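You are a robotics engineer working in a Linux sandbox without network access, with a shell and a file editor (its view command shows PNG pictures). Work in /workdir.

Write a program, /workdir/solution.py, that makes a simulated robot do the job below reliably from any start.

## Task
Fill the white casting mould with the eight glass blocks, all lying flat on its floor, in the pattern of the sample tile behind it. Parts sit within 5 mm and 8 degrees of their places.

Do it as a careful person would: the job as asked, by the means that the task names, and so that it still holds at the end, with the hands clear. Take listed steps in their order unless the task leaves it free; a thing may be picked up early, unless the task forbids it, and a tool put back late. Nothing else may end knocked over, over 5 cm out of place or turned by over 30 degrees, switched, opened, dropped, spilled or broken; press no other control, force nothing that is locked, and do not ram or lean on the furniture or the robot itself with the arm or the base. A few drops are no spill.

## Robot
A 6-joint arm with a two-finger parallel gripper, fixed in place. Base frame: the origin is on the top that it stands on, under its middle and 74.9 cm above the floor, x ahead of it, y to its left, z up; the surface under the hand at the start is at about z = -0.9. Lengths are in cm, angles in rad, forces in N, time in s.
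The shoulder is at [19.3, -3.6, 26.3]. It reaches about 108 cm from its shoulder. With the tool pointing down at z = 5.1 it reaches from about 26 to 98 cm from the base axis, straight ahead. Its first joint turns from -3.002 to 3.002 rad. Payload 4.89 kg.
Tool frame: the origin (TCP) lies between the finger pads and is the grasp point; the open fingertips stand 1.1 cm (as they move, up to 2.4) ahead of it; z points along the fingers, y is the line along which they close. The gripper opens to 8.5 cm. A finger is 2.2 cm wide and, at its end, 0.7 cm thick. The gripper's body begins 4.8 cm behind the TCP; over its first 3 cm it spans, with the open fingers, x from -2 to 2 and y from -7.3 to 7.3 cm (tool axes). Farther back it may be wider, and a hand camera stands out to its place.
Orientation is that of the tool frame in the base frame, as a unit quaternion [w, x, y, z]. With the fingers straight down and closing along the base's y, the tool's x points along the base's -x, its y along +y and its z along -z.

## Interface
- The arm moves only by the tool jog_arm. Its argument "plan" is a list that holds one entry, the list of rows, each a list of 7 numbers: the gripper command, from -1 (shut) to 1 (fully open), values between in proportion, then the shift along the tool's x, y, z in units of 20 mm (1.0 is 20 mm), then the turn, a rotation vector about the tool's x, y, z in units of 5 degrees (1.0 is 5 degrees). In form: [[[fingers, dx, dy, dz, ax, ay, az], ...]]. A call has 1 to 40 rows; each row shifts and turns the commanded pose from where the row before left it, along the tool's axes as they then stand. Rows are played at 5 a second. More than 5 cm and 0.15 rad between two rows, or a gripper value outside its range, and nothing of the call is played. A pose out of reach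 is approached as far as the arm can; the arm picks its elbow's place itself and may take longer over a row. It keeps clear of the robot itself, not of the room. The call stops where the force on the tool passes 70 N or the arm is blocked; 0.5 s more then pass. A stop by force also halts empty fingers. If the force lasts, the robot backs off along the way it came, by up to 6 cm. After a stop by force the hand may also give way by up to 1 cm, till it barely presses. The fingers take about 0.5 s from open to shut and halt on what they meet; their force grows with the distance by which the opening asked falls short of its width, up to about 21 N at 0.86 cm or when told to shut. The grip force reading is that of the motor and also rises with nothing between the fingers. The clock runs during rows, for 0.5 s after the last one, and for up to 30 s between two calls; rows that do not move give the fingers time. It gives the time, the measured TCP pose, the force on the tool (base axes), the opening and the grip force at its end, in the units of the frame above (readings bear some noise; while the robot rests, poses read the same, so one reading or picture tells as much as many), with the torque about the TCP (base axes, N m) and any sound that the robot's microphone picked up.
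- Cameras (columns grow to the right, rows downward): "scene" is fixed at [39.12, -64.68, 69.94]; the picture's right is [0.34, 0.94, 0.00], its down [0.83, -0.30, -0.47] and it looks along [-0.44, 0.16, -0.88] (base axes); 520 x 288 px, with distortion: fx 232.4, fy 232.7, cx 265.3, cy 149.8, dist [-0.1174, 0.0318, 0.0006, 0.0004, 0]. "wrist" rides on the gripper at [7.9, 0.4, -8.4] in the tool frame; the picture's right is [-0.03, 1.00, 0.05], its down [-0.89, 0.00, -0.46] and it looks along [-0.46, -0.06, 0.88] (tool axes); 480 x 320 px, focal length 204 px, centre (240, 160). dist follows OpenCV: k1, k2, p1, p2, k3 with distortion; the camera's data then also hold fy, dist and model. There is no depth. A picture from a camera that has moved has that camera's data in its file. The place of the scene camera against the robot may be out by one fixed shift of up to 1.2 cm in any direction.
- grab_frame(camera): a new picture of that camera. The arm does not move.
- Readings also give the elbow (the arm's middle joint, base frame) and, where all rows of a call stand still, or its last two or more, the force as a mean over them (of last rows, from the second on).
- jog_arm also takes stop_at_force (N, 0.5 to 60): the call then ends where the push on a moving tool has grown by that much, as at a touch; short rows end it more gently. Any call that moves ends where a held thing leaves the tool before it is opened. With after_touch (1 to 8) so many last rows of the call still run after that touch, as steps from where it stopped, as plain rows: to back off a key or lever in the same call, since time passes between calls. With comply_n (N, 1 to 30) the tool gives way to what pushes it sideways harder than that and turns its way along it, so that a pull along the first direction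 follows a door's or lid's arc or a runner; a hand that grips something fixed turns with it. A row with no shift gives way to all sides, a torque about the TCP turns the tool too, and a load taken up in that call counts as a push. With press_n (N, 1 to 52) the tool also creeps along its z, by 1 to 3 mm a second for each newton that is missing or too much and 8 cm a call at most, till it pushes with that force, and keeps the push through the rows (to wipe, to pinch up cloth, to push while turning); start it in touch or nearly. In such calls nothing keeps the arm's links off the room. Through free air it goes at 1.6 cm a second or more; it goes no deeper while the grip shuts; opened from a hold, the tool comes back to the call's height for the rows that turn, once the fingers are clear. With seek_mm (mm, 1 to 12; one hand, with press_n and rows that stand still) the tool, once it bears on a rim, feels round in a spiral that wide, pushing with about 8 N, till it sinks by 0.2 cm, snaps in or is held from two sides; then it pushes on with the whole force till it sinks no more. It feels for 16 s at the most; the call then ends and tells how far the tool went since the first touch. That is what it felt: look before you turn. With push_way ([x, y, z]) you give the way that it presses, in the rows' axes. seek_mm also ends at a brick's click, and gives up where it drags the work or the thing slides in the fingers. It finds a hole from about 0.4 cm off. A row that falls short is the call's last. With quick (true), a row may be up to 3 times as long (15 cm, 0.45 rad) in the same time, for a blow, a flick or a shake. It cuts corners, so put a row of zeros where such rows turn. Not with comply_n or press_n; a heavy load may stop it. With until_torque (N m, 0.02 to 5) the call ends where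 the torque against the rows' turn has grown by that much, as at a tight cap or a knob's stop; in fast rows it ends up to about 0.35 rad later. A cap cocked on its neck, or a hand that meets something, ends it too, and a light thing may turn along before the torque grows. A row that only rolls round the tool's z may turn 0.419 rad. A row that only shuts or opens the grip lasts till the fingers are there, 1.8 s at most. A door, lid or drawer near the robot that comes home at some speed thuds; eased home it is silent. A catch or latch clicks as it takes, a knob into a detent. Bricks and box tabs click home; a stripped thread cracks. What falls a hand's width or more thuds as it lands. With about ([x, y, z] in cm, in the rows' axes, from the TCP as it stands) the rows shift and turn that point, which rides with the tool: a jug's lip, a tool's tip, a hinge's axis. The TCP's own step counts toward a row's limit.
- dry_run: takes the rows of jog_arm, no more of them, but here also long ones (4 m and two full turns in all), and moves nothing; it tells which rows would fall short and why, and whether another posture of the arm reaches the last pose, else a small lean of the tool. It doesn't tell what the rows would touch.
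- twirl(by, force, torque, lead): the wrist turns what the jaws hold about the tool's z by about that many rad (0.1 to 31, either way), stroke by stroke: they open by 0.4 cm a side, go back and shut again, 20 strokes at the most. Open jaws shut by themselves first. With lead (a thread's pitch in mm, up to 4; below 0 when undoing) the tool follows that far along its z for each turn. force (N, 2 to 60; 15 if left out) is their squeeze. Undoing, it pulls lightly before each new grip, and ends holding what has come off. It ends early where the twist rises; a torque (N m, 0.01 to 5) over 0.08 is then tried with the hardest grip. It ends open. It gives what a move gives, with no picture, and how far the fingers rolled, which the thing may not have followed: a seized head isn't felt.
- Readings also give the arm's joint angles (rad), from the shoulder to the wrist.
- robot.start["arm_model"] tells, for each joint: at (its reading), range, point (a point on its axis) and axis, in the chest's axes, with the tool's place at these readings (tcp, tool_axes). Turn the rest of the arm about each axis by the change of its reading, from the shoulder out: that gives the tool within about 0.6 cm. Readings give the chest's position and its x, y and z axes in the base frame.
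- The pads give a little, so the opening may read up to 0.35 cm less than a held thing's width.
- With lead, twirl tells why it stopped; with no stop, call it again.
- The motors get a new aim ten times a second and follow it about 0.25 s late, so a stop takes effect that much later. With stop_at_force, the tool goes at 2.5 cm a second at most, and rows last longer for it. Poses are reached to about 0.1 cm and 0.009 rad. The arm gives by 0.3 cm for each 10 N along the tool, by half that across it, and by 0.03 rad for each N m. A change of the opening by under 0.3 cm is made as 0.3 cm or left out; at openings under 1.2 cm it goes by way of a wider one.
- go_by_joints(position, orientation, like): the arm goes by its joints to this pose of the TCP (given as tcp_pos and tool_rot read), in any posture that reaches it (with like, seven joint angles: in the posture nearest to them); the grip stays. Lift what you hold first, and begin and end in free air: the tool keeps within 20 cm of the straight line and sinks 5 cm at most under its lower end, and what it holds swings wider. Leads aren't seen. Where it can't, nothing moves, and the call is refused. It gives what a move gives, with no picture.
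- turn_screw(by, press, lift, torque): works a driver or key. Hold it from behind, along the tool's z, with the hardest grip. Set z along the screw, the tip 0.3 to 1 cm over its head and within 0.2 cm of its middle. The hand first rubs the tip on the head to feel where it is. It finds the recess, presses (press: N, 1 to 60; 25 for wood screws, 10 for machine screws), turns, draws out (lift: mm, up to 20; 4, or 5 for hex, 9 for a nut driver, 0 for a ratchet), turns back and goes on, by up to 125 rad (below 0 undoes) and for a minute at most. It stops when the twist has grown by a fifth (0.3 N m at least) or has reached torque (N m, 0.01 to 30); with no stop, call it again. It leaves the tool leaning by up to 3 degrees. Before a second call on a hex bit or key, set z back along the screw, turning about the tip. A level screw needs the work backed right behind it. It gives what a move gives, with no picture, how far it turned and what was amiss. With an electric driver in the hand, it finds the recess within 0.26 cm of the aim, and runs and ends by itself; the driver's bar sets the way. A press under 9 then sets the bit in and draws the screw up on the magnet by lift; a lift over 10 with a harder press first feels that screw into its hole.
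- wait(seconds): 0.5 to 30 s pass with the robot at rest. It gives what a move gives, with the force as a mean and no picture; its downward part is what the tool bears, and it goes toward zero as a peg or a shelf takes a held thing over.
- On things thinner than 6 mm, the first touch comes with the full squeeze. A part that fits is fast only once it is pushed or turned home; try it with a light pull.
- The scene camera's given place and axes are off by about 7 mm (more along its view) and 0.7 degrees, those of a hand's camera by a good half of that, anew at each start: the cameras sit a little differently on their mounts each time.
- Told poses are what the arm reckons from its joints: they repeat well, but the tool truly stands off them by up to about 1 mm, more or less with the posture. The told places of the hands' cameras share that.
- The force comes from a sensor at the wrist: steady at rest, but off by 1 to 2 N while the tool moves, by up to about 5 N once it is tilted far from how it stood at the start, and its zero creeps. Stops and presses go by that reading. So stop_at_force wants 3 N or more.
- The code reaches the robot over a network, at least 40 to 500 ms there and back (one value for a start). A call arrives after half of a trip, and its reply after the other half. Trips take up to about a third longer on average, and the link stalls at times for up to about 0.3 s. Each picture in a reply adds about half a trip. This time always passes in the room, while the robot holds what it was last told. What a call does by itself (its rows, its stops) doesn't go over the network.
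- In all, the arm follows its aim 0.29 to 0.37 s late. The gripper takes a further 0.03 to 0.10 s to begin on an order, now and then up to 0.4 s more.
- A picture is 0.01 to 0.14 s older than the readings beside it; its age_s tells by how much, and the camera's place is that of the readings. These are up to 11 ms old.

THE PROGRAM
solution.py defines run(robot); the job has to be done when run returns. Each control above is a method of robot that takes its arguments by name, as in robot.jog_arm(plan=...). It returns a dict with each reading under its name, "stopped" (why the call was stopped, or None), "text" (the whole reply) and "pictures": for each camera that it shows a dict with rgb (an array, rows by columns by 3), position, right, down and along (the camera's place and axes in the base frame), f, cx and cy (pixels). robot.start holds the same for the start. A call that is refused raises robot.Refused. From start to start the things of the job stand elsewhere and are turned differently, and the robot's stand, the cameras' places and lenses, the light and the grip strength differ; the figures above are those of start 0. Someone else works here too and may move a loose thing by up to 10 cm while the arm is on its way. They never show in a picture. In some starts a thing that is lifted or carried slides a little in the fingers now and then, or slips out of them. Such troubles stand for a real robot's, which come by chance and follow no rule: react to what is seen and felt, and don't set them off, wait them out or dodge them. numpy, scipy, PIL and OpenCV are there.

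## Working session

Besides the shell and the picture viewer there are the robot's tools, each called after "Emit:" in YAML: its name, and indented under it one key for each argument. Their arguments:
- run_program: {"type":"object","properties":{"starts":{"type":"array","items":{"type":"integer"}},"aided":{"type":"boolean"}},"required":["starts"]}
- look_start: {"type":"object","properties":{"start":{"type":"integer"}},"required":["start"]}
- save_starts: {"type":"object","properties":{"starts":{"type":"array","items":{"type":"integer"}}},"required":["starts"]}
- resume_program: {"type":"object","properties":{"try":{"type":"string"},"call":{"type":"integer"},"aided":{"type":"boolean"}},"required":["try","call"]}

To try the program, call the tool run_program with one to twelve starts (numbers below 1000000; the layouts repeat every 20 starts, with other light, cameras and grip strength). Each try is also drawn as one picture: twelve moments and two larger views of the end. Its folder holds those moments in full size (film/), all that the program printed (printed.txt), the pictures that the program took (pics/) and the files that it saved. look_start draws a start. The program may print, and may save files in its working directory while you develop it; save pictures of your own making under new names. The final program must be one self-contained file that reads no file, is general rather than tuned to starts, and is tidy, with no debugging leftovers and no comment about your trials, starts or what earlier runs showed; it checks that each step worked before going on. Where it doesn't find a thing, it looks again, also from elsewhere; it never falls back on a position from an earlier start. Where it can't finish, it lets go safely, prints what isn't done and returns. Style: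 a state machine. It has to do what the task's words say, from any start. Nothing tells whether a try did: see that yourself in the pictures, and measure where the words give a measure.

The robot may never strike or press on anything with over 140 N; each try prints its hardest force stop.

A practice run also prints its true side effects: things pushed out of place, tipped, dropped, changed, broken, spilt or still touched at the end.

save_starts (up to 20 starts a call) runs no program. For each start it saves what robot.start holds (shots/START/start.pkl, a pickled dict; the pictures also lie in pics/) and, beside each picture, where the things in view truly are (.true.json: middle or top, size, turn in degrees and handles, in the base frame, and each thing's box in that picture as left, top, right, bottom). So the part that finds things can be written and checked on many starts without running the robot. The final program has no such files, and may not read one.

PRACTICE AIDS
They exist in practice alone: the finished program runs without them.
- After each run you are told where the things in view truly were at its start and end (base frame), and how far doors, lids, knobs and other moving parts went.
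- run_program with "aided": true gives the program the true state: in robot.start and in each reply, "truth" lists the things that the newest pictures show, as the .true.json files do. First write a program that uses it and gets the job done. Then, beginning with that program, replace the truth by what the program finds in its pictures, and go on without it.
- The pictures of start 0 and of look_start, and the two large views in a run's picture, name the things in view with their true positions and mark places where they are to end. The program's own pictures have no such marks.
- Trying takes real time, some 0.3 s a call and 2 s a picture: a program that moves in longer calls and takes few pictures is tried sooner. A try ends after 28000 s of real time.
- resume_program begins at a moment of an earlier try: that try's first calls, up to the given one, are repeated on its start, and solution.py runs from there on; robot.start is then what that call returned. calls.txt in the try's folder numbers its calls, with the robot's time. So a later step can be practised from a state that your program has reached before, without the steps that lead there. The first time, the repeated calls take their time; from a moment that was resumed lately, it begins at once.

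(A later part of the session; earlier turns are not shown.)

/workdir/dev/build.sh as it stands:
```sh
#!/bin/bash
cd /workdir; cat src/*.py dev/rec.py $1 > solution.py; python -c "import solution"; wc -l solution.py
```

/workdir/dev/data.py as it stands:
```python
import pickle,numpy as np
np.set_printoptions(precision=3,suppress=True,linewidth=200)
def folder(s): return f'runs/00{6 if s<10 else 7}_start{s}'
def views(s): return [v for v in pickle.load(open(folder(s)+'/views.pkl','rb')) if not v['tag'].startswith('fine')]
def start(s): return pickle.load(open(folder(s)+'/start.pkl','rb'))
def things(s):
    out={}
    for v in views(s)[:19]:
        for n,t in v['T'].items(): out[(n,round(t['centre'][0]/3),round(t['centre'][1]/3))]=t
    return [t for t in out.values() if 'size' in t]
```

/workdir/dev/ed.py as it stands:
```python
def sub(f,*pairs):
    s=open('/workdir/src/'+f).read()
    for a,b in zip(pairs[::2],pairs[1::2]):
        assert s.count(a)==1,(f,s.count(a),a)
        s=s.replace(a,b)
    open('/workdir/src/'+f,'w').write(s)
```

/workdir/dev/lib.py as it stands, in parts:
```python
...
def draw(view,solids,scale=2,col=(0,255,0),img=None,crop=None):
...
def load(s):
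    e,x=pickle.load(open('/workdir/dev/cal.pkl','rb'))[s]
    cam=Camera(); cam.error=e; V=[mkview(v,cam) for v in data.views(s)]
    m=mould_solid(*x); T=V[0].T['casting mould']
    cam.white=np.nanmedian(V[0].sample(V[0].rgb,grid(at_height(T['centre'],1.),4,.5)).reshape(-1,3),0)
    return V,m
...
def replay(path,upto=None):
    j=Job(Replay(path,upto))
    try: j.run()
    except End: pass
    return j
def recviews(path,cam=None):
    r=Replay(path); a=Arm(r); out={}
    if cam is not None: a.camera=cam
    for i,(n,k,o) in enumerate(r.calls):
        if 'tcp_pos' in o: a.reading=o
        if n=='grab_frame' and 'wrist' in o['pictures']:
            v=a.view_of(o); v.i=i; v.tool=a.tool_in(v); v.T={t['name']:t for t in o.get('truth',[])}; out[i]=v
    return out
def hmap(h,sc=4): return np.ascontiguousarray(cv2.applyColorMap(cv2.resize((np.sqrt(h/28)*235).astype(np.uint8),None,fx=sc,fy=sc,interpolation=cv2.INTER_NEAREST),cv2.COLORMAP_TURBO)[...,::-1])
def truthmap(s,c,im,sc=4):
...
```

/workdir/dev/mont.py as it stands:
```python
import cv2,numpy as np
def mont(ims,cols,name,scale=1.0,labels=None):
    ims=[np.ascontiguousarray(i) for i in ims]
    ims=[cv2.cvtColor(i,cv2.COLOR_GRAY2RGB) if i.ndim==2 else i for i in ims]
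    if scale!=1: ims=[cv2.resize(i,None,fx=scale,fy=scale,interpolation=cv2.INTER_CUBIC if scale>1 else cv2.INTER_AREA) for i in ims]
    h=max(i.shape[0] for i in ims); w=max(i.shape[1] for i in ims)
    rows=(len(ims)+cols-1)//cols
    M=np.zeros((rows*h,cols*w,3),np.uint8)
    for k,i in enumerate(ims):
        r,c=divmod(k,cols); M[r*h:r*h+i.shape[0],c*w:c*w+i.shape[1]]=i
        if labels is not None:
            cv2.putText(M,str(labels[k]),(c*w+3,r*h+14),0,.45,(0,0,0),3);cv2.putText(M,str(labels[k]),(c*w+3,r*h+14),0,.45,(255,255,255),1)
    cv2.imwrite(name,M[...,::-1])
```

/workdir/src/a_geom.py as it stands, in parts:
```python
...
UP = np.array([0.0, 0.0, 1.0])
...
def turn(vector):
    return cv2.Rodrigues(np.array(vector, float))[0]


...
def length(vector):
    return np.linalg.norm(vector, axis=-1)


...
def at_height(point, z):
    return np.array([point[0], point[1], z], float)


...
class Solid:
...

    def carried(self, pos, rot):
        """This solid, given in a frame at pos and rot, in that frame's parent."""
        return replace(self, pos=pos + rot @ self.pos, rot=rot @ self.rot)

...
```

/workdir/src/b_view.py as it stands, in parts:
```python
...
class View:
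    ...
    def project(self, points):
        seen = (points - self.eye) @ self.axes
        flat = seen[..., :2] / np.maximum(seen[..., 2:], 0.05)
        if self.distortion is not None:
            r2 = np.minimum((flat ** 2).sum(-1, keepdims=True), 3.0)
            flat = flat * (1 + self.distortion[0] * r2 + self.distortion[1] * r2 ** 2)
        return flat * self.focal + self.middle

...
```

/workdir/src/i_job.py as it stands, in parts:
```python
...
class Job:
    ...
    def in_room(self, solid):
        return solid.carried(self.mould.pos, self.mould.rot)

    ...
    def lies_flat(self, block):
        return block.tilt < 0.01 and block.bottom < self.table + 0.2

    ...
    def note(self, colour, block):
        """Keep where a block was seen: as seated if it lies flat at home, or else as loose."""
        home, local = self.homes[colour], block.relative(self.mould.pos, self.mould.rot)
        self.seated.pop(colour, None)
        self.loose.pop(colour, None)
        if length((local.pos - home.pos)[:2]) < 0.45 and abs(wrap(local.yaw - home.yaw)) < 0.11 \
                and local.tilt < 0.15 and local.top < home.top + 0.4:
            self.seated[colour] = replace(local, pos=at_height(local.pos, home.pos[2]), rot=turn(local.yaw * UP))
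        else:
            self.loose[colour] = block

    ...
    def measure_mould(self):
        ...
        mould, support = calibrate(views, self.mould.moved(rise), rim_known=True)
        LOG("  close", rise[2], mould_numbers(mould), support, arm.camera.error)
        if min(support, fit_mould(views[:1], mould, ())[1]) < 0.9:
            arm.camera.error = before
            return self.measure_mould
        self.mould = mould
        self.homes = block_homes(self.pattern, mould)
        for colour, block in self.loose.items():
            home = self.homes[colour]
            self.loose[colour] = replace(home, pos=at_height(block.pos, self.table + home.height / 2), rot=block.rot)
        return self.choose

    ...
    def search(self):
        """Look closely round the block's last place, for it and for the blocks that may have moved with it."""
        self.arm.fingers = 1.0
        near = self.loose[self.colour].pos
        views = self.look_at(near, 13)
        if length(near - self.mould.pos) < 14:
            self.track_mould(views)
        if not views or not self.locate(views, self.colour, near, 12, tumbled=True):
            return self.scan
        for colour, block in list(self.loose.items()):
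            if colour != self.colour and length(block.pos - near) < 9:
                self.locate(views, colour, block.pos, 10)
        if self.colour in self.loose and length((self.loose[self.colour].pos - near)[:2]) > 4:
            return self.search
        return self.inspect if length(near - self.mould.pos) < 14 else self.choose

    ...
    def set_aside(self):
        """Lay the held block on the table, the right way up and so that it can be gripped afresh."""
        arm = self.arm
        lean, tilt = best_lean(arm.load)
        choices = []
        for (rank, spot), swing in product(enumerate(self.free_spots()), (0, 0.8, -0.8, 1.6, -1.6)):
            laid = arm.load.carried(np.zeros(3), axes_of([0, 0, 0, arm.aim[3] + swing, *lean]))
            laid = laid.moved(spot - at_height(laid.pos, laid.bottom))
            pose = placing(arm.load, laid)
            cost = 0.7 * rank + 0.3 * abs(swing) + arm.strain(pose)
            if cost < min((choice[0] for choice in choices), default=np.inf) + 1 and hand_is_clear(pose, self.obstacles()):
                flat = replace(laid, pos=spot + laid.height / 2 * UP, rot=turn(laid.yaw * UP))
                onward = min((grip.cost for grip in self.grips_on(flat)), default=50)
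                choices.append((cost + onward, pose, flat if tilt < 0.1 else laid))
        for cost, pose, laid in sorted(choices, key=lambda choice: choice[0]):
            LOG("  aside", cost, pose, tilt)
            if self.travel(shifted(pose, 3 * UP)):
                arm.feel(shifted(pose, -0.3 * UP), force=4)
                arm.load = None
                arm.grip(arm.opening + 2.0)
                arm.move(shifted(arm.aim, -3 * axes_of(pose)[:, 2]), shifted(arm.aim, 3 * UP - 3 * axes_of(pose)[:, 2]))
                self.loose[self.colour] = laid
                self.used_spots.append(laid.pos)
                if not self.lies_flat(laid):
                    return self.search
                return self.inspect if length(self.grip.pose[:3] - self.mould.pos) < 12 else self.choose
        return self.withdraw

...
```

```bash
cd /workdir; cat > dev/sum.py <<'E'
import sys,glob,pickle,re,collections
import numpy as np
np.set_printoptions(precision=2,suppress=True,linewidth=200)
P=dict(blue=(2.4,1.9),teal=(5.8,1.9),green=(9.7,1.9),orange=(3.5,6),yellow=(8.3,6),purple=(2.2,10.1),red=(6,10.1),black=(9.8,10.1))
for d in sorted(sum((glob.glob(f'/workdir/runs/{a}*') for a in sys.argv[1:]),[]),key=lambda d:(d.split('_start')[0],int(re.findall(r'start(\d+)',d)[0]))):
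    try: L=open(d+'/log.txt').read().split('\n')
    except OSError: print(d,'no log'); continue
    st=collections.Counter(l.split()[1] for l in L if l[:1].isdigit())
    seat=[[float(x) for x in l.split()[-2:]] for l in L if l.startswith('  seat')]
    pat=[max(map(float,re.findall(r'[\d.]+',l))) for l in L if l.startswith('  pattern')]
    base=dict(find_mould=1,survey=1,read_sample=1,take_stock=1,measure_mould=1,approach=8,grasp=8,carry=8,insert=8,inspect=8,withdraw=1)
    s=d.split('/')[-1]+' '+' '.join(f'{k}:{v}' for k,v in st.items() if k!='choose' and v!=base.get(k))+f' pat{pat} doubts {sum(l.startswith("  doubt") for l in L)}'
    if seat: s+=' seat top≤%.2f score≥%.2f'%(max(x[0] for x in seat),min(x[1] for x in seat))
    start,calls=pickle.load(open(d+'/rec.pkl','rb')); T={}
    for n,k,o in calls:
        for t in o.get('truth',[]) if n=='grab_frame' else []: T[t['name']]=t
    if T:
        m=T['casting mould']; k=m['size'][0]/15.2; b=[T[c+' glass block'] for c in P]
        y=m['yaw']+90*round((b[6]['yaw']-m['yaw'])/90); a=np.radians(y); R=np.array([[np.cos(a),-np.sin(a)],[np.sin(a),np.cos(a)]])
        e=[np.linalg.norm((np.array(t['centre'][:2])-m['centre'][:2])@R-(np.array(P[c])-6)*k) for c,t in zip(P,b)]
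        s+=' | err %.2f yaw %d tilt %d dz %.1f'%(max(e),max(abs((t['yaw']-y+180)%360-180) for t in b),max(t['tilt'] for t in b),np.ptp([t['centre'][2] for t in b]))
    print(s)
E
python dev/sum.py 011; grep -v "^  seat\|choose\|^  mould\|^  held\|^  width" runs/011_start1/log.txt | cut -c1-140 | sed -n '1,140p'
```

```text
011_start1 read_sample:2 approach:14 grasp:14 set_aside:6 lost:2 search:4 pat[0.12] doubts 3 seat top≤0.49 score≥1.65 | err 0.25 yaw 1 tilt 0 dz 0.0
011_start4 read_sample:2 approach:11 grasp:10 set_aside:2 pat[0.1] doubts 0 seat top≤0.18 score≥1.61 | err 0.30 yaw 1 tilt 0 dz 0.0
0.00 find_mould None   #0
4.80 survey None   #4
  survey 9 (39.76 -50.43 0.83 2.87 15.27) 1.00 [-0.11  0.36  0.13 -0.   -0.   -0.  ]
25.20 read_sample None   #29
  tile 3 0.99 ([ 63.48 -45.56  11.88] -57.11 53.90 1.01)
36.30 read_sample None   #38
  tile 3 1.00 ([ 63.4  -45.61  11.92] -56.96 54.93 1.01)
  pattern [0.05 0.04 0.02 0.12 0.12 0.04 0.05 0.05]
42.00 take_stock None   #47
  block red 1.68 ([ 46.68 -65.13   1.57] -157.64 0.00)
  block orange 1.80 ([ 51.89 -76.64   1.57] 24.94 0.00)
  block yellow 1.78 ([ 38.14 -30.34   1.57] -71.35 0.00)
  block green 1.85 ([ 20.24 -33.73   1.57] -74.49 0.00)
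  block teal 1.91 ([ 54.92 -63.53   1.57] 76.23 0.00)
  block blue 1.74 ([ 28.7  -25.53   1.57] 28.11 0.00)
  block purple 1.54 ([ 26.85 -65.19   1.57] 104.02 0.00)
  block black 1.87 ([ 43.95 -23.37   1.57] -174.56 0.00)
42.00 measure_mould None   #47
  STOP stopped in row 31: the force on the tool changed by as much  (0.90 -0.40 0.90)
  close -0.55 (39.76 -50.44 -0.73 2.32 15.25) 1.00 [-0.16  0.12  0.67 -0.    0.   -0.01]
80.60 approach red   #67
  grip ([ 46.58 -64.94   3.45  -2.75   0.     0.  ] 3.71 5.51 True 0.39)
  block red 1.94 ([ 46.71 -65.16   1.02] -157.47 0.00)
87.60 grasp red   #71
93.70 carry red   #75
  slide [ 0.02 -0.01 -0.01] [-0.   -0.67  0.  ] 1.00
98.50 insert red   #78
  in [ 0.   -0.36  0.  ] 0.06 True [-0.06 -0.01 -0.07  0.    0.01 -0.  ] (0.10 -0.40 -0.10)
  slid [-0.04  0.01 -0.07  0.    0.   -0.  ] (-0.20 -1.10 0.00)
108.90 inspect red   #83
114.70 approach teal   #92
  grip ([ 54.73 -63.3    3.45   1.33   0.     0.  ] 3.72 5.52 True 0.59)
  block teal 1.86 ([ 54.92 -63.58   1.02] 76.61 0.00)
119.50 grasp teal   #96
125.60 carry teal   #100
  slide [-0.01  0.02  0.42] [ 0.   -1.58  0.  ] 0.96
130.60 insert teal   #103
  STOP stopped in row 16: the force on the tool changed by as much  (0.30 0.20 0.70)
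  in [0.   0.36 0.  ] 0.06 False [-0.05  0.01  0.21  0.    0.    0.  ] (0.30 0.20 0.70)
  slid [ 0.06  0.07  0.23  0.   -0.    0.01] (1.70 2.30 0.70)
140.40 inspect teal   #108
145.70 approach purple   #117
  grip ([ 26.87 -65.87   3.45  -1.33   0.     0.  ] 3.74 5.54 True 0.57)
  block purple 1.79 ([ 26.96 -65.17   1.02] 104.74 0.00)
149.60 grasp purple   #121
156.20 carry purple   #125
  slide [-0.01 -0.04 -0.04] [ 0.   -1.28  0.  ] 1.00
162.00 insert purple   #128
  in [ 0.31 -0.99  0.  ] 0.06 True [-0.02 -0.03 -0.04  0.    0.   -0.  ] (0.30 -0.30 -0.50)
  slid [-0.02 -0.07 -0.05 -0.    0.    0.  ] (1.20 -3.20 -0.40)
173.10 inspect purple   #133
178.40 approach black   #142
  grip ([ 43.78 -24.29   2.61  -1.67  -0.     0.52] 3.98 5.78 False 11.47)
  block black 1.76 ([ 43.95 -23.39   1.02] -174.49 0.00)
184.20 grasp black   #146
190.20 set_aside black   #150
  aside 2.20 [ 52.66 -62.55   2.58  -0.07  -0.     0.52] 0.00
  STOP stopped in row 18: the force on the tool changed by as much  (0.60 -1.40 1.30)
203.40 approach black   #155
  grip ([ 51.97 -63.03   3.45  -1.45   0.     0.  ] 3.71 5.51 True 0.14)
  block black 1.69 ([ 51.83 -62.42   1.02] -82.47 0.00)
207.20 grasp black   #159
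213.50 carry black   #163
  slide [-0.03 -0.02  0.18] [-0.   -2.99  0.  ] 1.00
216.50 insert black   #166
  in [-0.34 -0.69  0.  ] 0.06 True [-0.04 -0.01 -0.01 -0.    0.   -0.  ] (0.50 -0.10 -0.10)
  slid [-0.   -0.03 -0.02 -0.   -0.    0.  ] (0.00 -0.90 0.60)
227.30 inspect black   #171
233.00 approach green   #180
  grip ([ 20.46 -34.83   2.64  -1.3   -0.     0.52] 3.73 5.53 False 8.13)
  block green 1.66 ([ 20.41 -33.7    1.02] -75.51 0.00)
237.30 grasp green   #184
243.80 set_aside green   #188
  aside 1.59 [ 19.93 -49.69   2.7   -1.32  -0.     0.52] 0.00
  STOP stopped in row 5: the held thing left the tool; the commande (0.10 -1.00 0.50)
246.60 lost green   #190
247.70 search green   #191
  block green 1.72 ([ 21.4  -34.49   0.95] -71.87 1.03)
253.70 search green   #200
  block green 1.85 ([ 21.4  -34.44   1.02] -72.07 0.00)
264.70 approach green   #209
  grip ([ 21.66 -35.53   2.64  -1.26  -0.     0.52] 3.73 5.53 False 8.13)
  block green 1.68 ([ 21.64 -34.37   1.02] -73.61 0.00)
270.80 grasp green   #213
276.90 set_aside green   #217
  aside 1.60 [ 19.99 -49.5    2.69  -1.28  -0.     0.52] 0.00
  STOP stopped in row 6: the held thing left the tool; the commande (0.40 -0.90 0.60)
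279.80 lost green   #219
280.90 search green   #220
  block green 1.76 ([ 20.25 -35.54   1.02] -80.20 0.00)
286.90 search green   #229
  block green 1.88 ([ 20.29 -35.53   1.02] -80.29 0.00)
293.70 approach green   #238
  grip ([ 20.39 -36.65   2.64  -1.4    0.     0.52] 3.73 5.53 False 8.12)
  block green 1.61 ([ 20.43 -35.47   1.02] -79.77 0.00)
296.90 grasp green   #242
303.60 set_aside green   #246
  aside 2.56 [ 21.83 -57.54   2.68  -1.39  -0.     0.52] 0.00
  STOP stopped in row 17: the force on the tool changed by as much  (0.70 -0.80 1.40)
315.60 approach green   #251
  grip ([ 21.7  -56.62   3.45  -1.39   0.     0.  ] 3.73 5.53 True 0.13)
  block green 1.66 ([ 21.77 -56.44   1.02] -80.57 0.00)
317.70 grasp green   #255
324.10 carry green   #259
  slide [-0.02 -0.05  0.01] [-0. -0.  0.] 0.99
327.50 insert green   #262
  in [-0.31  0.99  0.  ] 0.06 True [ 0.01 -0.09 -0.03 -0.    0.   -0.  ] (0.20 -0.80 -0.30)
  slid [ 0.    0.07 -0.06 -0.   -0.    0.  ] (1.70 2.10 -0.50)
338.60 inspect green   #267
344.10 approach blue   #276
  grip ([ 28.95 -26.78   2.52  -1.3    0.     0.7 ] 4.31 6.11 False 11.80)
  block blue 1.86 ([ 28.78 -25.56   1.02] 29.71 0.00)
348.60 grasp blue   #280
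354.90 set_aside blue   #284
  aside 1.98 [ 19.96 -49.74   2.56  -1.28   0.     0.7 ] 0.00
  STOP stopped in row 18: the force on the tool changed by as much  (0.50 -1.10 1.60)
367.20 approach blue   #289
  grip ([ 19.31 -48.85   3.45   0.52   0.     0.  ] 3.72 5.52 True 0.53)
  block blue 1.91 ([ 19.64 -48.43   1.02] 28.75 0.00)
371.30 grasp blue   #293
377.40 carry blue   #297
  slide [-0.03  0.03  0.01] [ 0.   -1.01 -0.  ] 0.98
381.20 insert blue   #300
  in [0.34 0.96 0.  ] 0.06 True [-0.04  0.    0.02  0.    0.    0.  ] (0.10 -0.70 -0.40)
  slid [ 0.07 -0.01  0.04 -0.   -0.01 -0.  ] (4.90 -0.10 -0.10)
392.40 inspect blue   #305
398.30 approach orange   #314
  grip ([ 51.82 -76.51   3.62   0.44   0.     0.  ] 4.28 6.08 True 6.00)
  block orange 1.95 ([ 51.88 -76.61   1.02] 24.87 0.00)
403.50 grasp orange   #318
409.50 carry orange   #322
  slide [-0.02  0.01  0.05] [-0.   0.2 -0. ] 1.00
413.70 insert orange   #325
  in [0.26 0.   0.  ] 0.90 True [-0.01 -0.07 -0.04  0.    0.    0.  ] (0.70 -0.30 -1.30)
  slid [-0.04  0.01 -0.04  0.    0.    0.  ] (0.20 -0.50 -1.10)
423.10 inspect orange   #330
  doubt teal 1.83 (0.49 5.31)
  doubt blue 1.79 (0.31 2.93)
428.90 approach yellow   #339
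  grip ([ 38.19 -30.94   2.61  -1.25   0.     0.35] 4.30 6.10 False 7.43)
```

```bash
cd /workdir; sed -n '/inspect orange/,$p' runs/011_start1/log.txt | cut -c1-140 | grep "seat\|doubt"; cat > dev/t.py <<'E'
from lib import *
j=replay('011_start1',339)
V=recviews('011_start1',j.arm.camera); vs=[V[i] for i in V if 330<=i<339]
ims=[draw(v,[j.mould,*[j.in_room(b) for b in j.seated.values()]][1:],3,crop=640) for v in vs]
ims=[cv2.getRectSubPix(draw(v,[],3),(620,620),tuple(map(float,v.project(j.mould.pos+2*UP)*3))) for v in vs]
im=truthmap(1,j.arm.room.ground[60,60],hmap(j.arm.room.heights,5),5)
mont(ims+[cv2.resize(im,(620,620))],2,'v/a.png',1)
E
python dev/t.py
```

```text
  seat red [-0.07  0.11  0.  ] 0.27 0.02 1.87
  seat teal [ 0.03 -0.13  0.  ] 0.27 0.49 1.91
  doubt teal 1.83 (0.49 5.31)
  seat purple [-0.07  0.19  0.  ] 1.20 0.20 1.71
  seat black [0.16 0.16 0.  ] 0.62 0.02 1.82
  seat green [-0.   -0.16  0.  ] 1.82 0.20 1.68
  seat blue [-0.14 -0.18  0.  ] -0.40 0.40 1.72
  doubt blue 1.79 (0.31 2.93)
  seat orange [ 0.01 -0.05  0.  ] -0.76 0.09 1.85
  seat red [-0.07  0.1   0.  ] 0.30 0.06 1.86
  seat teal [ 0.01 -0.13  0.  ] -0.01 0.09 1.92
  seat purple [-0.06  0.19  0.  ] 2.27 0.26 1.73
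  seat black [0.15 0.13 0.  ] 0.76 0.25 1.89
  seat green [ 0.01 -0.16  0.  ] 1.07 0.12 1.78
  seat blue [-0.01 -0.19  0.  ] -1.50 0.19 1.76
  seat orange [ 0.01 -0.05  0.  ] -0.92 0.38 1.84
  doubt orange 1.74 (0.35 3.84)
  seat yellow [0.03 0.02 0.  ] 0.42 0.02 1.85
```

View /workdir/v/a.png

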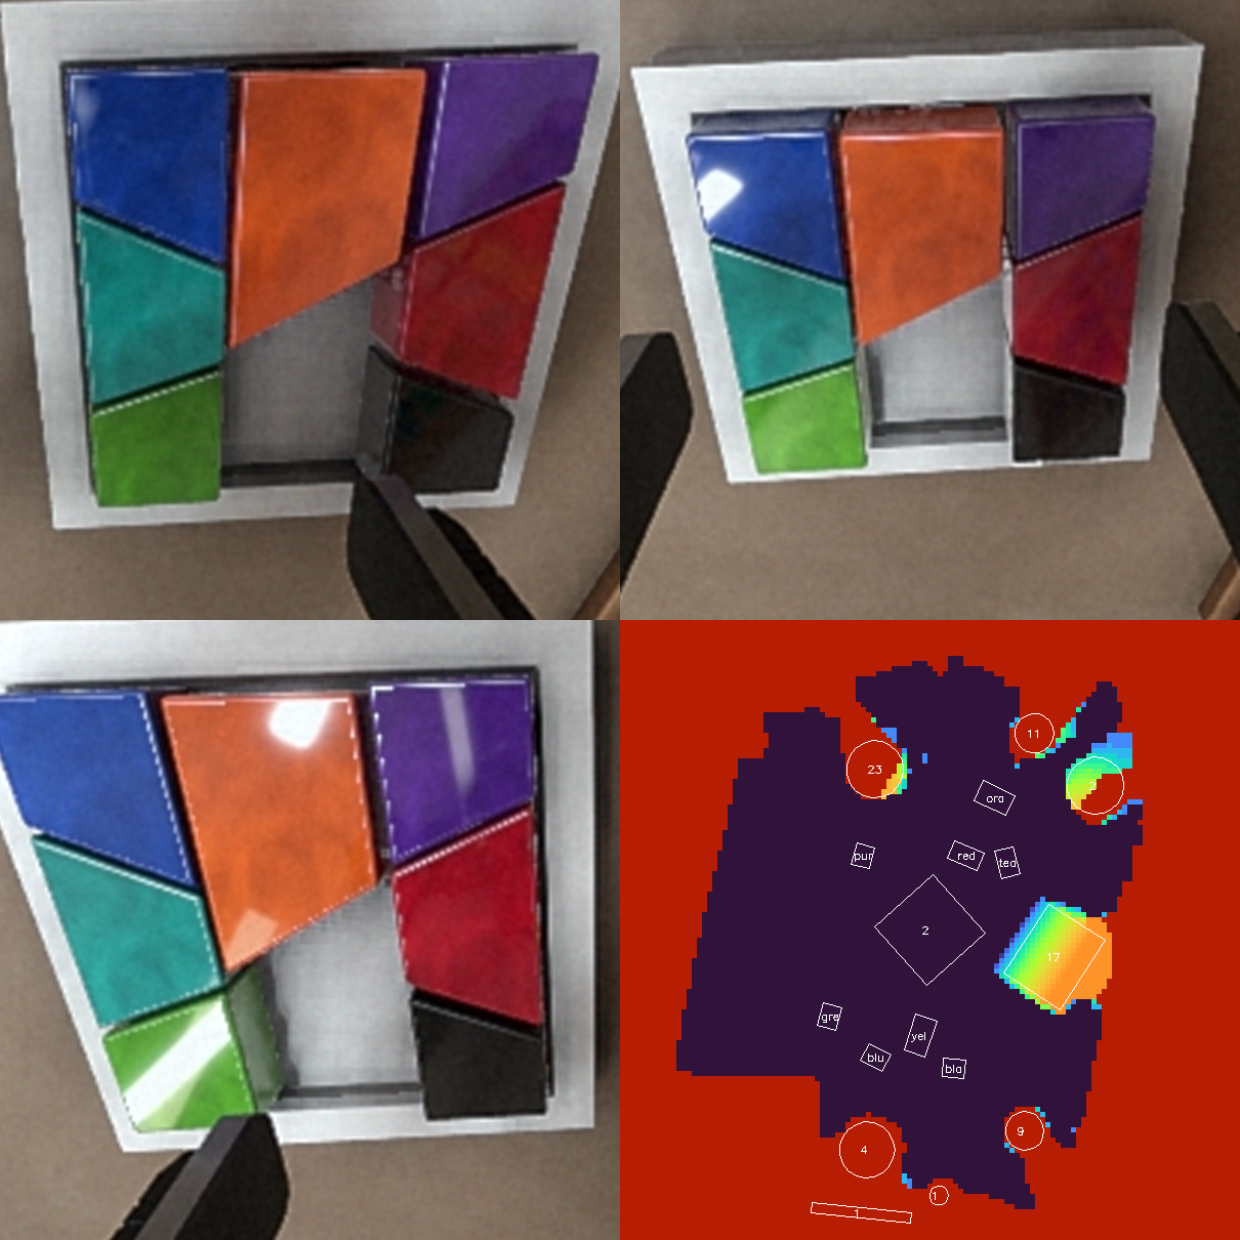

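```bash
cd /workdir/dev; python - <<'E'
from ed import sub
sub('i_job.py','''            self.seated[colour] = replace(local, pos=at_height(local.pos, home.pos[2]), rot=turn(local.yaw * UP))
        else:
''','''            self.seated[colour] = local.laid_on(home.bottom)
        elif block.tilt < 0.12 and block.top < self.table + block.height + 0.5:
            self.loose[colour] = block.laid_on(self.table)
        else:
''',
'''            home = self.homes[colour]
            self.loose[colour] = replace(home, pos=at_height(block.pos, self.table + home.height / 2), rot=block.rot)
''','''            self.loose[colour] = replace(self.homes[colour], pos=block.pos, rot=block.rot).laid_on(self.table)
''',
'''                flat = replace(laid, pos=spot + laid.height / 2 * UP, rot=turn(laid.yaw * UP))
''','''                flat = laid.laid_on(self.table)
''',
'''        if self.colour in self.loose and length((self.loose[self.colour].pos - near)[:2]) > 4:
''','''        block = self.loose.get(self.colour)
        if block is not None and not self.lies_flat(block) and length((block.pos - near)[:2]) > 4:
''')
sub('a_geom.py','''    def carried(self, pos, rot):''','''    def laid_on(self, level):
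        return replace(self, pos=at_height(self.pos, level + self.height / 2), rot=turn(self.yaw * UP))

    def carried(self, pos, rot):''')
E
cd ..; dev/build.sh
```

```text
1661 solution.py
```

Emit:
run_program:
  starts: [0,2,3,5,6,7,8,9]
  aided: true

```text
start 0: the program ran to its end; ended at 1278 s after 1012 calls; force stops 0; side effects: none; picture: runs/012_start0/film.png
truly, at the start (base frame, cm): casting mould middle [20.6, -54.4, 0.2], turned -108.0 degrees; blue glass block middle [30.0, -23.1, 0.1], turned -31.0 degrees; teal glass block middle [25.5, -77.1, 0.1], turned 52.0 degrees; green glass block middle [9.8, -39.5, 0.1], turned -99.0 degrees; orange glass block middle [15.1, -76.1, 0.1], turned -120.0 degrees; yellow glass block middle [25.7, -40.5, 0.1], turned -39.0 degrees; purple glass block middle [7.1, -62.9, 0.1], turned -153.0 degrees; red glass block middle [19.1, -67.2, 0.1], turned -82.0 degrees; black glass block middle [43.8, -38.0, 0.1], turned 18.0 degrees; powder stock jar middle [-10.1, -70.0, 4.9], turned -75.0 degrees
truly, at the end (base frame, cm): casting mould middle [20.6, -53.9, 0.2], turned -108.0 degrees; blue glass block middle [18.0, -49.4, 1.4], turned -108.0 degrees; teal glass block middle [16.9, -52.5, 1.4], turned -108.0 degrees; green glass block middle [15.8, -56.1, 1.4], turned -108.0 degrees; orange glass block middle [21.2, -51.7, 1.4], turned -109.0 degrees; yellow glass block middle [20.0, -56.1, 1.4], turned -109.0 degrees; purple glass block middle [25.4, -51.7, 1.4], turned -108.0 degrees; red glass block middle [24.3, -55.1, 1.4], turned -108.0 degrees; black glass block middle [23.2, -58.6, 1.4], turned -108.0 degrees; sample board middle [45.9, -53.0, 7.0], turned -119.0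 degrees; powder stock jar middle [-10.1, -70.0, 4.9], turned -75.0 degrees; powder stock jar middle [9.4, -92.7, 4.9], turned -43.0 degrees
All eight blocks lie in the mould.

start 2: the program ran to its end; ended at 790 s after 677 calls; force stops 0; side effects: none; picture: runs/012_start2/film.png
truly, at the start (base frame, cm): casting mould middle [48.5, -35.9, 0.2], turned -72.0 degrees; blue glass block middle [39.1, -9.9, 0.1], turned -11.0 degrees; teal glass block middle [65.5, -48.7, 0.1], turned 81.0 degrees; green glass block middle [43.9, -22.2, 0.1], turned -7.0 degrees; orange glass block middle [71.2, -58.5, 0.1], turned 10.0 degrees; yellow glass block middle [57.9, -21.2, 0.1], turned 128.0 degrees; purple glass block middle [48.8, -53.0, 0.1], turned -64.0 degrees; red glass block middle [67.5, -31.9, 0.1], turned 96.0 degrees; black glass block middle [57.2, -8.8, 0.1], turned 177.0 degrees; pen pot middle [61.7, 7.9, 3.8], turned 66.0 degrees; sample board middle [72.8, -15.9, 7.1], turned -65.0 degrees; blue glass puck middle [33.9, 8.6, -0.1], turned -42.0 degrees; clay pot middle [26.1, 2.7, 1.5], turned -60.0 degrees
truly, at the end (base frame, cm): casting mould middle [49.6, -35.6, 0.2], turned -74.0 degrees; blue glass block middle [45.0, -33.2, 1.4], turned -73.0 degrees; teal glass block middle [45.9, -36.2, 1.4], turned -72.0 degrees; green glass block middle [46.9, -40.1, 1.4], turned -75.0 degrees; orange glass block middle [49.0, -33.3, 1.4], turned -73.0 degrees; yellow glass block middle [50.2, -37.7, 1.4], turned -75.0 degrees; purple glass block middle [52.3, -30.9, 1.4], turned -74.0 degrees; red glass block middle [53.5, -34.8, 1.4], turned -74.0 degrees; black glass block middle [54.2, -38.1, 1.4], turned -74.0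 degrees; sample board middle [72.8, -15.9, 7.1], turned -65.0 degrees
All eight blocks lie in the mould.

start 3: the program ran to its end; ended at 550 s after 327 calls; force stops 0; side effects: none; picture: runs/012_start3/film.png
truly, at the start (base frame, cm): casting mould middle [67.6, -18.4, 0.9], turned -28.0 degrees; blue glass block middle [42.7, -4.0, 0.8], turned 10.0 degrees; teal glass block middle [89.5, -17.0, 0.8], turned 102.0 degrees; green glass block middle [56.1, -26.4, 0.8], turned -46.0 degrees; orange glass block middle [96.2, -27.7, 0.8], turned -75.0 degrees; yellow glass block middle [54.8, -4.9, 0.8], turned -3.0 degrees; purple glass block middle [78.9, -36.9, 0.8], turned -81.0 degrees; red glass block middle [81.3, -21.5, 0.8], turned -85.0 degrees; black glass block middle [50.1, 5.3, 0.8], turned -150.0 degrees
truly, at the end (base frame, cm): casting mould middle [66.1, -13.4, 0.9], turned -28.0 degrees; blue glass block middle [60.3, -15.5, 2.3], turned -28.0 degrees; teal glass block middle [63.7, -17.3, 2.3], turned -28.0 degrees; green glass block middle [67.5, -19.3, 2.3], turned -28.0 degrees; orange glass block middle [63.5, -11.9, 2.3], turned -28.0 degrees; yellow glass block middle [68.2, -14.5, 2.3], turned -28.0 degrees; purple glass block middle [64.4, -7.3, 2.3], turned -28.0 degrees; red glass block middle [68.2, -9.3, 2.3], turned -28.0 degrees; black glass block middle [72.0, -11.3, 2.3], turned -28.0 degrees; sample board middle [77.9, 1.3, 8.8], turned -18.0 degrees; clay pot middle [32.9, 7.6, 2.0], turned -39.0 degrees; pen pot middle [61.7, 31.4, 4.1], turned -177.0 degrees
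All eight blocks lie in the mould.

start 5: the program ran to its end; ended at 2790 s after 2053 calls; force stops 0; side effects: none; picture: runs/012_start5/film.png
truly, at the start (base frame, cm): casting mould middle [22.8, -54.9, 0.2], turned -99.0 degrees; blue glass block middle [29.0, -24.0, 0.1], turned -72.0 degrees; teal glass block middle [28.4, -73.2, 0.1], turned -56.0 degrees; green glass block middle [7.7, -41.1, 0.1], turned -178.0 degrees; orange glass block middle [28.5, -82.2, 0.1], turned -141.0 degrees; yellow glass block middle [26.7, -35.9, 0.1], turned -41.0 degrees; purple glass block middle [5.7, -59.0, 0.1], turned -140.0 degrees; red glass block middle [20.5, -69.9, 0.1], turned -85.0 degrees; black glass block middle [36.2, -32.6, 0.1], turned 136.0 degrees; sample board middle [47.9, -54.3, 7.4], turned -120.0 degrees; clay pot middle [26.3, -8.0, 1.4], turned -92.0 degrees
truly, at the end (base frame, cm): casting mould middle [22.8, -54.9, 0.2], turned -99.0 degrees; blue glass block middle [29.0, -24.0, 0.1], turned -72.0 degrees; teal glass block middle [5.1, -66.9, 0.1], turned -93.0 degrees; green glass block middle [18.1, -57.9, 1.5], turned -99.0 degrees; orange glass block middle [25.1, -79.4, 0.1], turned -80.0 degrees; yellow glass block middle [26.7, -35.9, 0.1], turned -41.0 degrees; purple glass block middle [-5.5, -75.1, 0.1], turned -171.0 degrees; red glass block middle [7.1, -77.0, 0.1], turned 91.0 degrees; black glass block middle [36.2, -32.6, 0.1], turned 136.0 degrees; sample board middle [47.9, -54.3, 7.4], turned -120.0 degrees; pen pot middle [56.1, -23.4, 3.7], turned 22.0 degrees; blue glass puck middle [41.6, -10.4, -0.1], turned -61.0 degrees; clay pot middle [26.3, -8.0, 1.4], turned -92.0 degrees
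Not done; not in place: red, orange, yellow, teal, blue, purple, black

start 6: the program ran to its end; ended at 3979 s after 3771 calls; force stops 0; side effects: none; picture: runs/012_start6/film.png
truly, at the start (base frame, cm): casting mould middle [25.6, -63.8, 0.8], turned -94.0 degrees; blue glass block middle [39.0, -36.6, 0.7], turned -66.0 degrees; teal glass block middle [42.0, -82.3, 0.7], turned 98.0 degrees; green glass block middle [9.8, -52.1, 0.7], turned -84.0 degrees; orange glass block middle [36.6, -92.1, 0.7], turned 39.0 degrees; yellow glass block middle [28.0, -47.3, 0.7], turned -119.0 degrees; purple glass block middle [12.4, -69.0, 0.7], turned -51.0 degrees; red glass block middle [29.4, -80.2, 0.7], turned -102.0 degrees; black glass block middle [38.3, -49.9, 0.7], turned 163.0 degrees; clay pot middle [25.7, -22.1, 1.9], turned -52.0 degrees; blue glass puck middle [35.3, -21.0, 0.5], turned -98.0 degrees; support bar middle [32.7, -9.1, 0.3], turned -6.0 degrees; pen pot middle [56.4, -31.9, 4.3], turned 68.0 degrees; support bar middle [31.9, -1.5, 0.3], turned -2.0 degrees
truly, at the end (base frame, cm): casting mould middle [22.4, -59.4, 0.8], turned -68.0 degrees; blue glass block middle [17.0, -57.8, 2.1], turned -68.0 degrees; teal glass block middle [18.3, -61.0, 2.1], turned -68.0 degrees; green glass block middle [20.1, -64.7, 2.1], turned -68.0 degrees; orange glass block middle [21.3, -57.3, 2.1], turned -68.0 degrees; yellow glass block middle [23.6, -61.7, 2.1], turned -68.0 degrees; purple glass block middle [24.6, -54.1, 2.1], turned -68.0 degrees; red glass block middle [32.6, -49.9, 0.7], turned -62.0 degrees; black glass block middle [28.0, -61.5, 2.1], turned -68.0 degrees; sample board middle [50.0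, -63.6, 8.5], turned -76.0 degrees; clay pot middle [25.7, -22.1, 1.9], turned -52.0 degrees; kitchen roll middle [57.0, -87.2, 11.0], turned 15.0 degrees
Not done; not in place: red, orange, teal, blue

start 7: the program ran to its end; ended at 3691 s after 2880 calls; force stops 0; side effects: none; picture: runs/012_start7/film.png
truly, at the start (base frame, cm): casting mould middle [21.7, -58.4, 0.2], turned -96.0 degrees; blue glass block middle [21.9, -43.6, 0.1], turned -22.0 degrees; teal glass block middle [42.0, -73.9, 0.1], turned 111.0 degrees; green glass block middle [9.5, -49.3, 0.1], turned -34.0 degrees; orange glass block middle [21.4, -77.5, 0.1], turned 89.0 degrees; yellow glass block middle [31.5, -44.0, 0.1], turned -68.0 degrees; purple glass block middle [15.0, -69.0, 0.1], turned 62.0 degrees; red glass block middle [29.7, -74.9, 0.1], turned -22.0 degrees; black glass block middle [39.8, -45.5, 0.1], turned 137.0 degrees; kitchen roll middle [46.5, -31.5, 10.6], turned -54.0 degrees; sample board middle [53.0, -56.7, 7.1], turned -70.0 degrees; blue glass puck middle [45.2, -11.8, 0.0], turned -133.0 degrees; clay pot middle [30.8, -14.5, 1.4], turned -102.0 degrees
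truly, at the end (base frame, cm): casting mould middle [29.0, -60.7, 0.2], turned -93.0 degrees; blue glass block middle [25.3, -57.0, 1.4], turned -94.0 degrees; teal glass block middle [18.5, -76.7, 0.1], turned -25.0 degrees; green glass block middle [13.3, -66.6, 0.1], turned -11.0 degrees; orange glass block middle [13.4, -50.8, 0.1], turned -122.0 degrees; yellow glass block middle [9.4, -57.8, 0.1], turned -88.0 degrees; purple glass block middle [33.0, -57.2, 1.4], turned -93.0 degrees; red glass block middle [33.0, -60.6, 1.4], turned -93.0 degrees; black glass block middle [1.3, -56.1, 0.1], turned -26.0 degrees; pen pot middle [-1.2, -77.7, 3.8], turned -20.0 degrees
Not done; not in place: orange, yellow, green, teal, purple, black

start 8: the program ran to its end; ended at 2019 s after 1819 calls; force stops 0; side effects: none; picture: runs/012_start8/film.png
truly, at the start (base frame, cm): casting mould middle [39.2, -50.8, 1.2], turned -77.0 degrees; blue glass block middle [45.5, -18.1, 1.1], turned -79.0 degrees; teal glass block middle [55.7, -67.3, 1.1], turned 12.0 degrees; green glass block middle [31.0, -35.9, 1.1], turned 48.0 degrees; orange glass block middle [63.7, -72.8, 1.1], turned -77.0 degrees; yellow glass block middle [42.1, -33.0, 1.1], turned -62.0 degrees; purple glass block middle [32.6, -69.3, 1.1], turned -35.0 degrees; red glass block middle [45.9, -68.6, 1.1], turned -70.0 degrees; black glass block middle [40.8, -23.1, 1.1], turned -150.0 degrees; pen pot middle [68.9, -14.8, 5.2], turned 45.0 degrees; sample board middle [59.6, -41.4, 8.8], turned -82.0 degrees; blue glass puck middle [41.3, -3.0, 0.8], turned -93.0 degrees; clay pot middle [31.0, -3.4, 2.2], turned -76.0 degrees
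truly, at the end (base frame, cm): casting mould middle [39.1, -53.8, 1.2], turned -84.0 degrees; blue glass block middle [34.3, -50.8, 2.5], turned -84.0 degrees; teal glass block middle [34.7, -54.3, 2.5], turned -84.0 degrees; green glass block middle [35.1, -58.3, 2.5], turned -84.0 degrees; orange glass block middle [38.6, -51.5, 2.5], turned -84.0 degrees; yellow glass block middle [39.1, -56.4, 2.5], turned -84.0 degrees; purple glass block middle [42.5, -49.3, 2.5], turned -84.0 degrees; red glass block middle [43.0, -53.5, 2.5], turned -84.0 degrees; black glass block middle [43.4, -57.5, 2.5], turned -84.0 degrees; sample board middle [59.6, -41.4, 8.8], turned -82.0 degrees
truly, parts that move: small spray bottle trigger turns from 0 (shut) to 20 (open) degrees: -0 at the start, -0 to -0 on the way, -0 at the end
Not done; not in place: purple, black

start 9: the program ran to its end; ended at 687 s after 537 calls; force stops 0; side effects: none; picture: runs/012_start9/film.png
truly, at the start (base frame, cm): casting mould middle [34.1, -58.6, 1.2], turned -97.0 degrees; blue glass block middle [37.3, -31.1, 1.1], turned -38.0 degrees; teal glass block middle [55.0, -71.1, 1.1], turned -116.0 degrees; green glass block middle [22.1, -50.5, 1.1], turned -70.0 degrees; orange glass block middle [42.3, -82.1, 1.1], turned -11.0 degrees; yellow glass block middle [35.0, -42.4, 1.1], turned -28.0 degrees; purple glass block middle [32.5, -78.9, 1.1], turned -121.0 degrees; red glass block middle [41.7, -73.2, 1.1], turned -66.0 degrees; black glass block middle [47.9, -38.6, 1.1], turned -127.0 degrees; clay pot middle [28.1, -17.5, 2.5], turned -115.0 degrees; blue glass puck middle [40.2, -10.7, 0.9], turned -65.0 degrees; pen pot middle [63.1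, -23.7, 5.0], turned 90.0 degrees; support bar middle [28.7, -2.9, 0.6], turned 8.0 degrees; support bar middle [27.9, 3.1, 0.6], turned 8.0 degrees; sample board middle [54.9, -54.0, 9.1], turned -99.0 degrees
truly, at the end (base frame, cm): casting mould middle [34.1, -58.6, 1.2], turned -97.0 degrees; blue glass block middle [30.1, -54.0, 2.6], turned -97.0 degrees; teal glass block middle [29.7, -57.8, 2.6], turned -97.0 degrees; green glass block middle [29.1, -62.1, 2.6], turned -98.0 degrees; orange glass block middle [34.4, -55.9, 2.6], turned -97.0 degrees; yellow glass block middle [33.9, -61.0, 2.6], turned -97.0 degrees; purple glass block middle [39.2, -55.0, 2.6], turned -97.0 degrees; red glass block middle [38.6, -59.1, 2.6], turned -97.0 degrees; black glass block middle [38.1, -63.3, 2.6], turned -97.0 degrees; sample board middle [54.9, -54.0, 9.1], turned -99.0 degrees; powder stock jar middle [20.0, -91.5, 5.7], turned -134.0 degrees
All eight blocks lie in the mould.
```

```bash
cd /workdir; python dev/sum.py 012
```

```text
012_start0 read_sample:3 approach:42 grasp:30 carry:17 insert:17 inspect:37 set_aside:12 search:14 nudge:8 pat[0.22] doubts 22 seat top≤0.77 score≥1.52 | err 0.19 yaw 1 tilt 0 dz 0.0
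012_start2 read_sample:3 approach:27 grasp:15 carry:11 insert:10 inspect:24 set_aside:4 nudge:6 search:14 pat[0.28] doubts 21 seat top≤0.66 score≥1.47 | err 0.34 yaw 2 tilt 0 dz 0.0
012_start3 read_sample:2 measure_mould:2 approach:11 grasp:11 set_aside:3 pat[0.11] doubts 0 seat top≤0.28 score≥1.69 | err 0.32 yaw 0 tilt 0 dz 0.0
012_start5 read_sample:2 approach:171 grasp:98 set_aside:97 lost:4 search:77 carry:1 insert:1 inspect:2 nudge:1 pat[0.16] doubts 1 seat top≤0.45 score≥1.78 | err 35.15 yaw 180 tilt 0 dz 1.4
012_start6 read_sample:3 approach:158 grasp:112 inspect:149 set_aside:9 nudge:22 search:143 lost:1 pat[0.27] doubts 56 seat top≤0.87 score≥1.23 | err 10.08 yaw 6 tilt 180 dz 1.4
012_start7 read_sample:2 measure_mould:2 approach:168 grasp:124 carry:48 insert:9 inspect:47 set_aside:72 search:90 lost:7 nudge:7 pat[0.39] doubts 19 seat top≤0.68 score≥0.70 | err 32.40 yaw 82 tilt 0 dz 1.3
012_start8 read_sample:2 approach:86 grasp:26 carry:9 inspect:81 set_aside:5 lost:1 search:73 nudge:13 pat[0.06] doubts 35 seat top≤0.57 score≥1.35 | err 0.44 yaw 0 tilt 0 dz 0.0
012_start9 read_sample:2 approach:21 grasp:17 carry:11 insert:9 inspect:16 search:8 set_aside:5 lost:3 nudge:3 pat[0.05] doubts 10 seat top≤0.85 score≥1.32 | err 0.29 yaw 1 tilt 0 dz 0.0
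```

```bash
cd /workdir; grep -h "pattern\|  tile\|close\|  survey" runs/012_start{0,2,5,6,7,8,9}/log.txt | cut -c1-120; echo; sed -n '18,60p' runs/012_start5/log.txt | cut -c1-150
```

```text
  survey 9 (20.70 -54.33 1.25 0.64 14.10) 1.00 [ 0.19 -0.55 -0.37 -0.   -0.01  0.  ]
  tile 3 0.85 ([ 45.2  -52.57   9.59] -120.24 53.00 1.01)
  tile 3 0.85 ([ 44.69 -52.17  10.06] -112.40 49.90 1.01)
  tile 3 0.86 ([ 45.16 -52.55   9.96] -117.77 43.98 0.99)
  pattern [0.21 0.16 0.15 0.16 0.14 0.13 0.22 0.18]
  close 0.69 (20.68 -54.38 -1.89 1.32 14.08) 1.00 [ 0.16 -0.31 -0.94 -0.01 -0.01 -0.  ]
  survey 9 (48.56 -35.91 0.31 1.39 14.22) 1.00 [0.   0.25 0.04 0.   0.   0.  ]
  tile 3 0.45 None
  tile 3 0.87 ([ 71.95 -16.29  10.01] -67.56 49.90 1.02)
  tile 3 0.93 ([ 72.09 -16.22  10.09] -64.68 48.92 1.00)
  pattern [0.13 0.27 0.27 0.27 0.28 0.26 0.08 0.13]
  close -0.07 (48.55 -35.91 -1.27 1.32 14.20) 1.00 [-0.06  0.18  0.12  0.    0.    0.01]
  survey 9 (22.85 -54.88 1.41 1.14 14.96) 1.00 [-0.11 -0.01 -0.05  0.   -0.    0.  ]
  tile 3 0.89 ([ 47.26 -53.87  10.31] -120.65 52.85 1.01)
  tile 3 1.00 ([ 47.35 -53.96  10.46] -119.50 55.01 0.99)
  pattern [0.07 0.09 0.05 0.16 0.16 0.09 0.11 0.07]
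  close 0.19 (22.84 -54.90 -1.74 1.33 14.96) 1.00 [-0.13  0.05 -0.2   0.   -0.    0.01]
  survey 9 (25.54 -63.77 1.51 2.71 15.81) 1.00 [ 0.15  0.17  0.1  -0.   -0.    0.  ]
  tile 3 0.39 None
  tile 3 0.55 None
  tile 3 0.94 ([ 49.25 -63.78  11.92] -76.13 51.80 1.02)
  pattern [0.1  0.19 0.22 0.27 0.24 0.19 0.05 0.13]
  close -0.68 (25.56 -63.81 -1.64 2.03 15.85) 1.00 [ 0.13 -0.23  0.66 -0.01 -0.    0.01]
  survey 9 (21.65 -58.35 1.47 2.02 14.17) 1.00 [-0.23  0.25  0.08 -0.   -0.01  0.  ]
  tile 3 0.88 ([ 52.06 -57.02  10.19] -68.39 49.47 1.03)
  tile 3 0.85 ([ 51.62 -57.27  10.83] -73.19 45.90 1.03)
  pattern [0.12 0.34 0.38 0.39 0.37 0.33 0.1  0.11]
  close 0.25 (21.70 -58.36 -1.67 2.27 14.01) 0.32 [-0.12  0.05  0.14 -0.01 -0.01  0.  ]
  close -0.69 (28.80 -60.64 -1.64 1.33 14.17) 1.00 [-0.21 -0.04  0.76  0.   -0.01  0.01]
  survey 9 (39.09 -50.83 0.23 2.21 15.85) 1.00 [-0.16 -0.24 -0.13  0.01 -0.    0.  ]
  tile 3 0.80 ([ 58.44 -41.66  12.09] -84.83 52.49 1.01)
  tile 3 1.00 ([ 58.8  -41.55  12.04] -82.20 54.18 0.99)
  pattern [0.06 0.03 0.02 0.03 0.04 0.04 0.06 0.04]
  close 0.26 (39.14 -50.82 -1.34 2.48 15.78) 1.00 [-0.24 -0.16 -0.27  0.01 -0.    0.  ]
  survey 9 (34.12 -58.56 1.44 2.39 16.24) 1.00 [-0.06  0.52  0.18  0.    0.   -0.  ]
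  tile 3 0.81 ([ 54.01 -53.87  12.44] -100.56 52.11 1.01)
  tile 3 1.00 ([ 54.22 -53.89  12.36] -99.14 54.79 0.99)
  pattern [0.05 0.01 0.03 0.02 0.05 0.03 0.04 0.05]
  close 0.08 (34.13 -58.58 -1.70 2.47 16.22) 1.00 [-0.11  0.44  0.1  -0.    0.   -0.  ]

44.90 measure_mould None   #47
  mould [ 0.02 -0.03 -0.  ] 0.01 1.00
  STOP stopped in row 23: the force on the tool changed by as much  (0.70 -0.70 0.20)
  close 0.19 (22.84 -54.90 -1.74 1.33 14.96) 1.00 [-0.13  0.05 -0.2   0.   -0.    0.01]
84.70 choose None   #67
84.70 approach red   #67
  grip ([ 20.52 -69.78   2.48  -1.52   0.     0.  ] 3.68 5.48 False 6.01)
  block red 1.81 ([ 20.72 -69.86   0.05] -85.61 0.00)
89.50 grasp red   #71
  width 3.69 3.68 [-0.    0.    0.06  0.   -0.    0.  ]
95.80 set_aside red   #75
  aside 6.06 [ 14.65 -70.91   2.54  -1.49   0.     0.  ] 0.00
  STOP stopped in row 18: the force on the tool changed by as much  (0.40 -0.60 -0.50)
109.70 choose red   #80
109.70 approach red   #80
  grip ([ 14.64 -70.92   2.48  -1.49   0.     0.  ] 3.68 5.48 False 6.03)
  block red 1.79 ([ 14.83 -70.89   0.05] -85.12 0.00)
111.30 grasp red   #84
  width 3.65 3.68 [-0.01 -0.05  0.05  0.   -0.   -0.  ]
117.50 set_aside red   #88
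  aside 6.10 [  8.63 -70.97   2.5   -1.49   0.     0.  ] 0.00
  STOP stopped in row 18: the force on the tool changed by as much  (0.50 -0.60 0.10)
131.10 choose red   #93
131.10 approach red   #93
  grip ([  8.64 -70.92   2.48  -1.49   0.     0.  ] 3.68 5.48 False 6.05)
  block red 1.80 ([  8.83 -70.96   0.05] -85.15 0.00)
132.70 grasp red   #97
  width 3.65 3.68 [-0.02 -0.    0.02  0.    0.    0.  ]
138.90 set_aside red   #101
  aside 6.13 [  2.63 -68.91   2.52  -1.49   0.     0.  ] 0.00
  STOP stopped in row 16: the force on the tool changed by as much  (0.30 -0.90 0.50)
152.60 choose red   #106
152.60 approach red   #106
  grip ([  2.64 -68.92   2.48  -1.49   0.     0.  ] 3.68 5.48 False 6.07)
  block red 1.78 ([  2.82 -68.79   0.05] -87.11 0.00)
154.20 grasp red   #110
  width 3.72 3.68 [ 0.01 -0.02  0.09  0.   -0.    0.  ]
160.60 set_aside red   #114
  aside 6.06 [ 12.65 -76.92   2.57  -1.52   0.     0.  ] 0.00
  STOP stopped in row 18: the force on the tool changed by as much  (0.60 -0.30 0.50)
175.10 choose red   #119
175.10 approach red   #119
  grip ([ 12.64 -76.91   2.48  -1.52   0.     0.  ] 3.68 5.48 False 6.03)
```

```bash
cd /workdir; cat > dev/t.py <<'E'
from lib import *
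import re
ims=[];J={}
for s in (0,2,5,6,7,8):
    n=int(re.findall(r'choose None   #(\d+)',open(f'runs/012_start{s}/log.txt').read())[0])
    j=replay(f'012_start{s}',n)
    ims.append(truthmap(s,j.arm.room.ground[60,60],hmap(j.arm.room.heights,4),4))
mont(ims,3,'v/a.png',1,(0,2,5,6,7,8))
E
python dev/t.py
```

```text
(no output)
```

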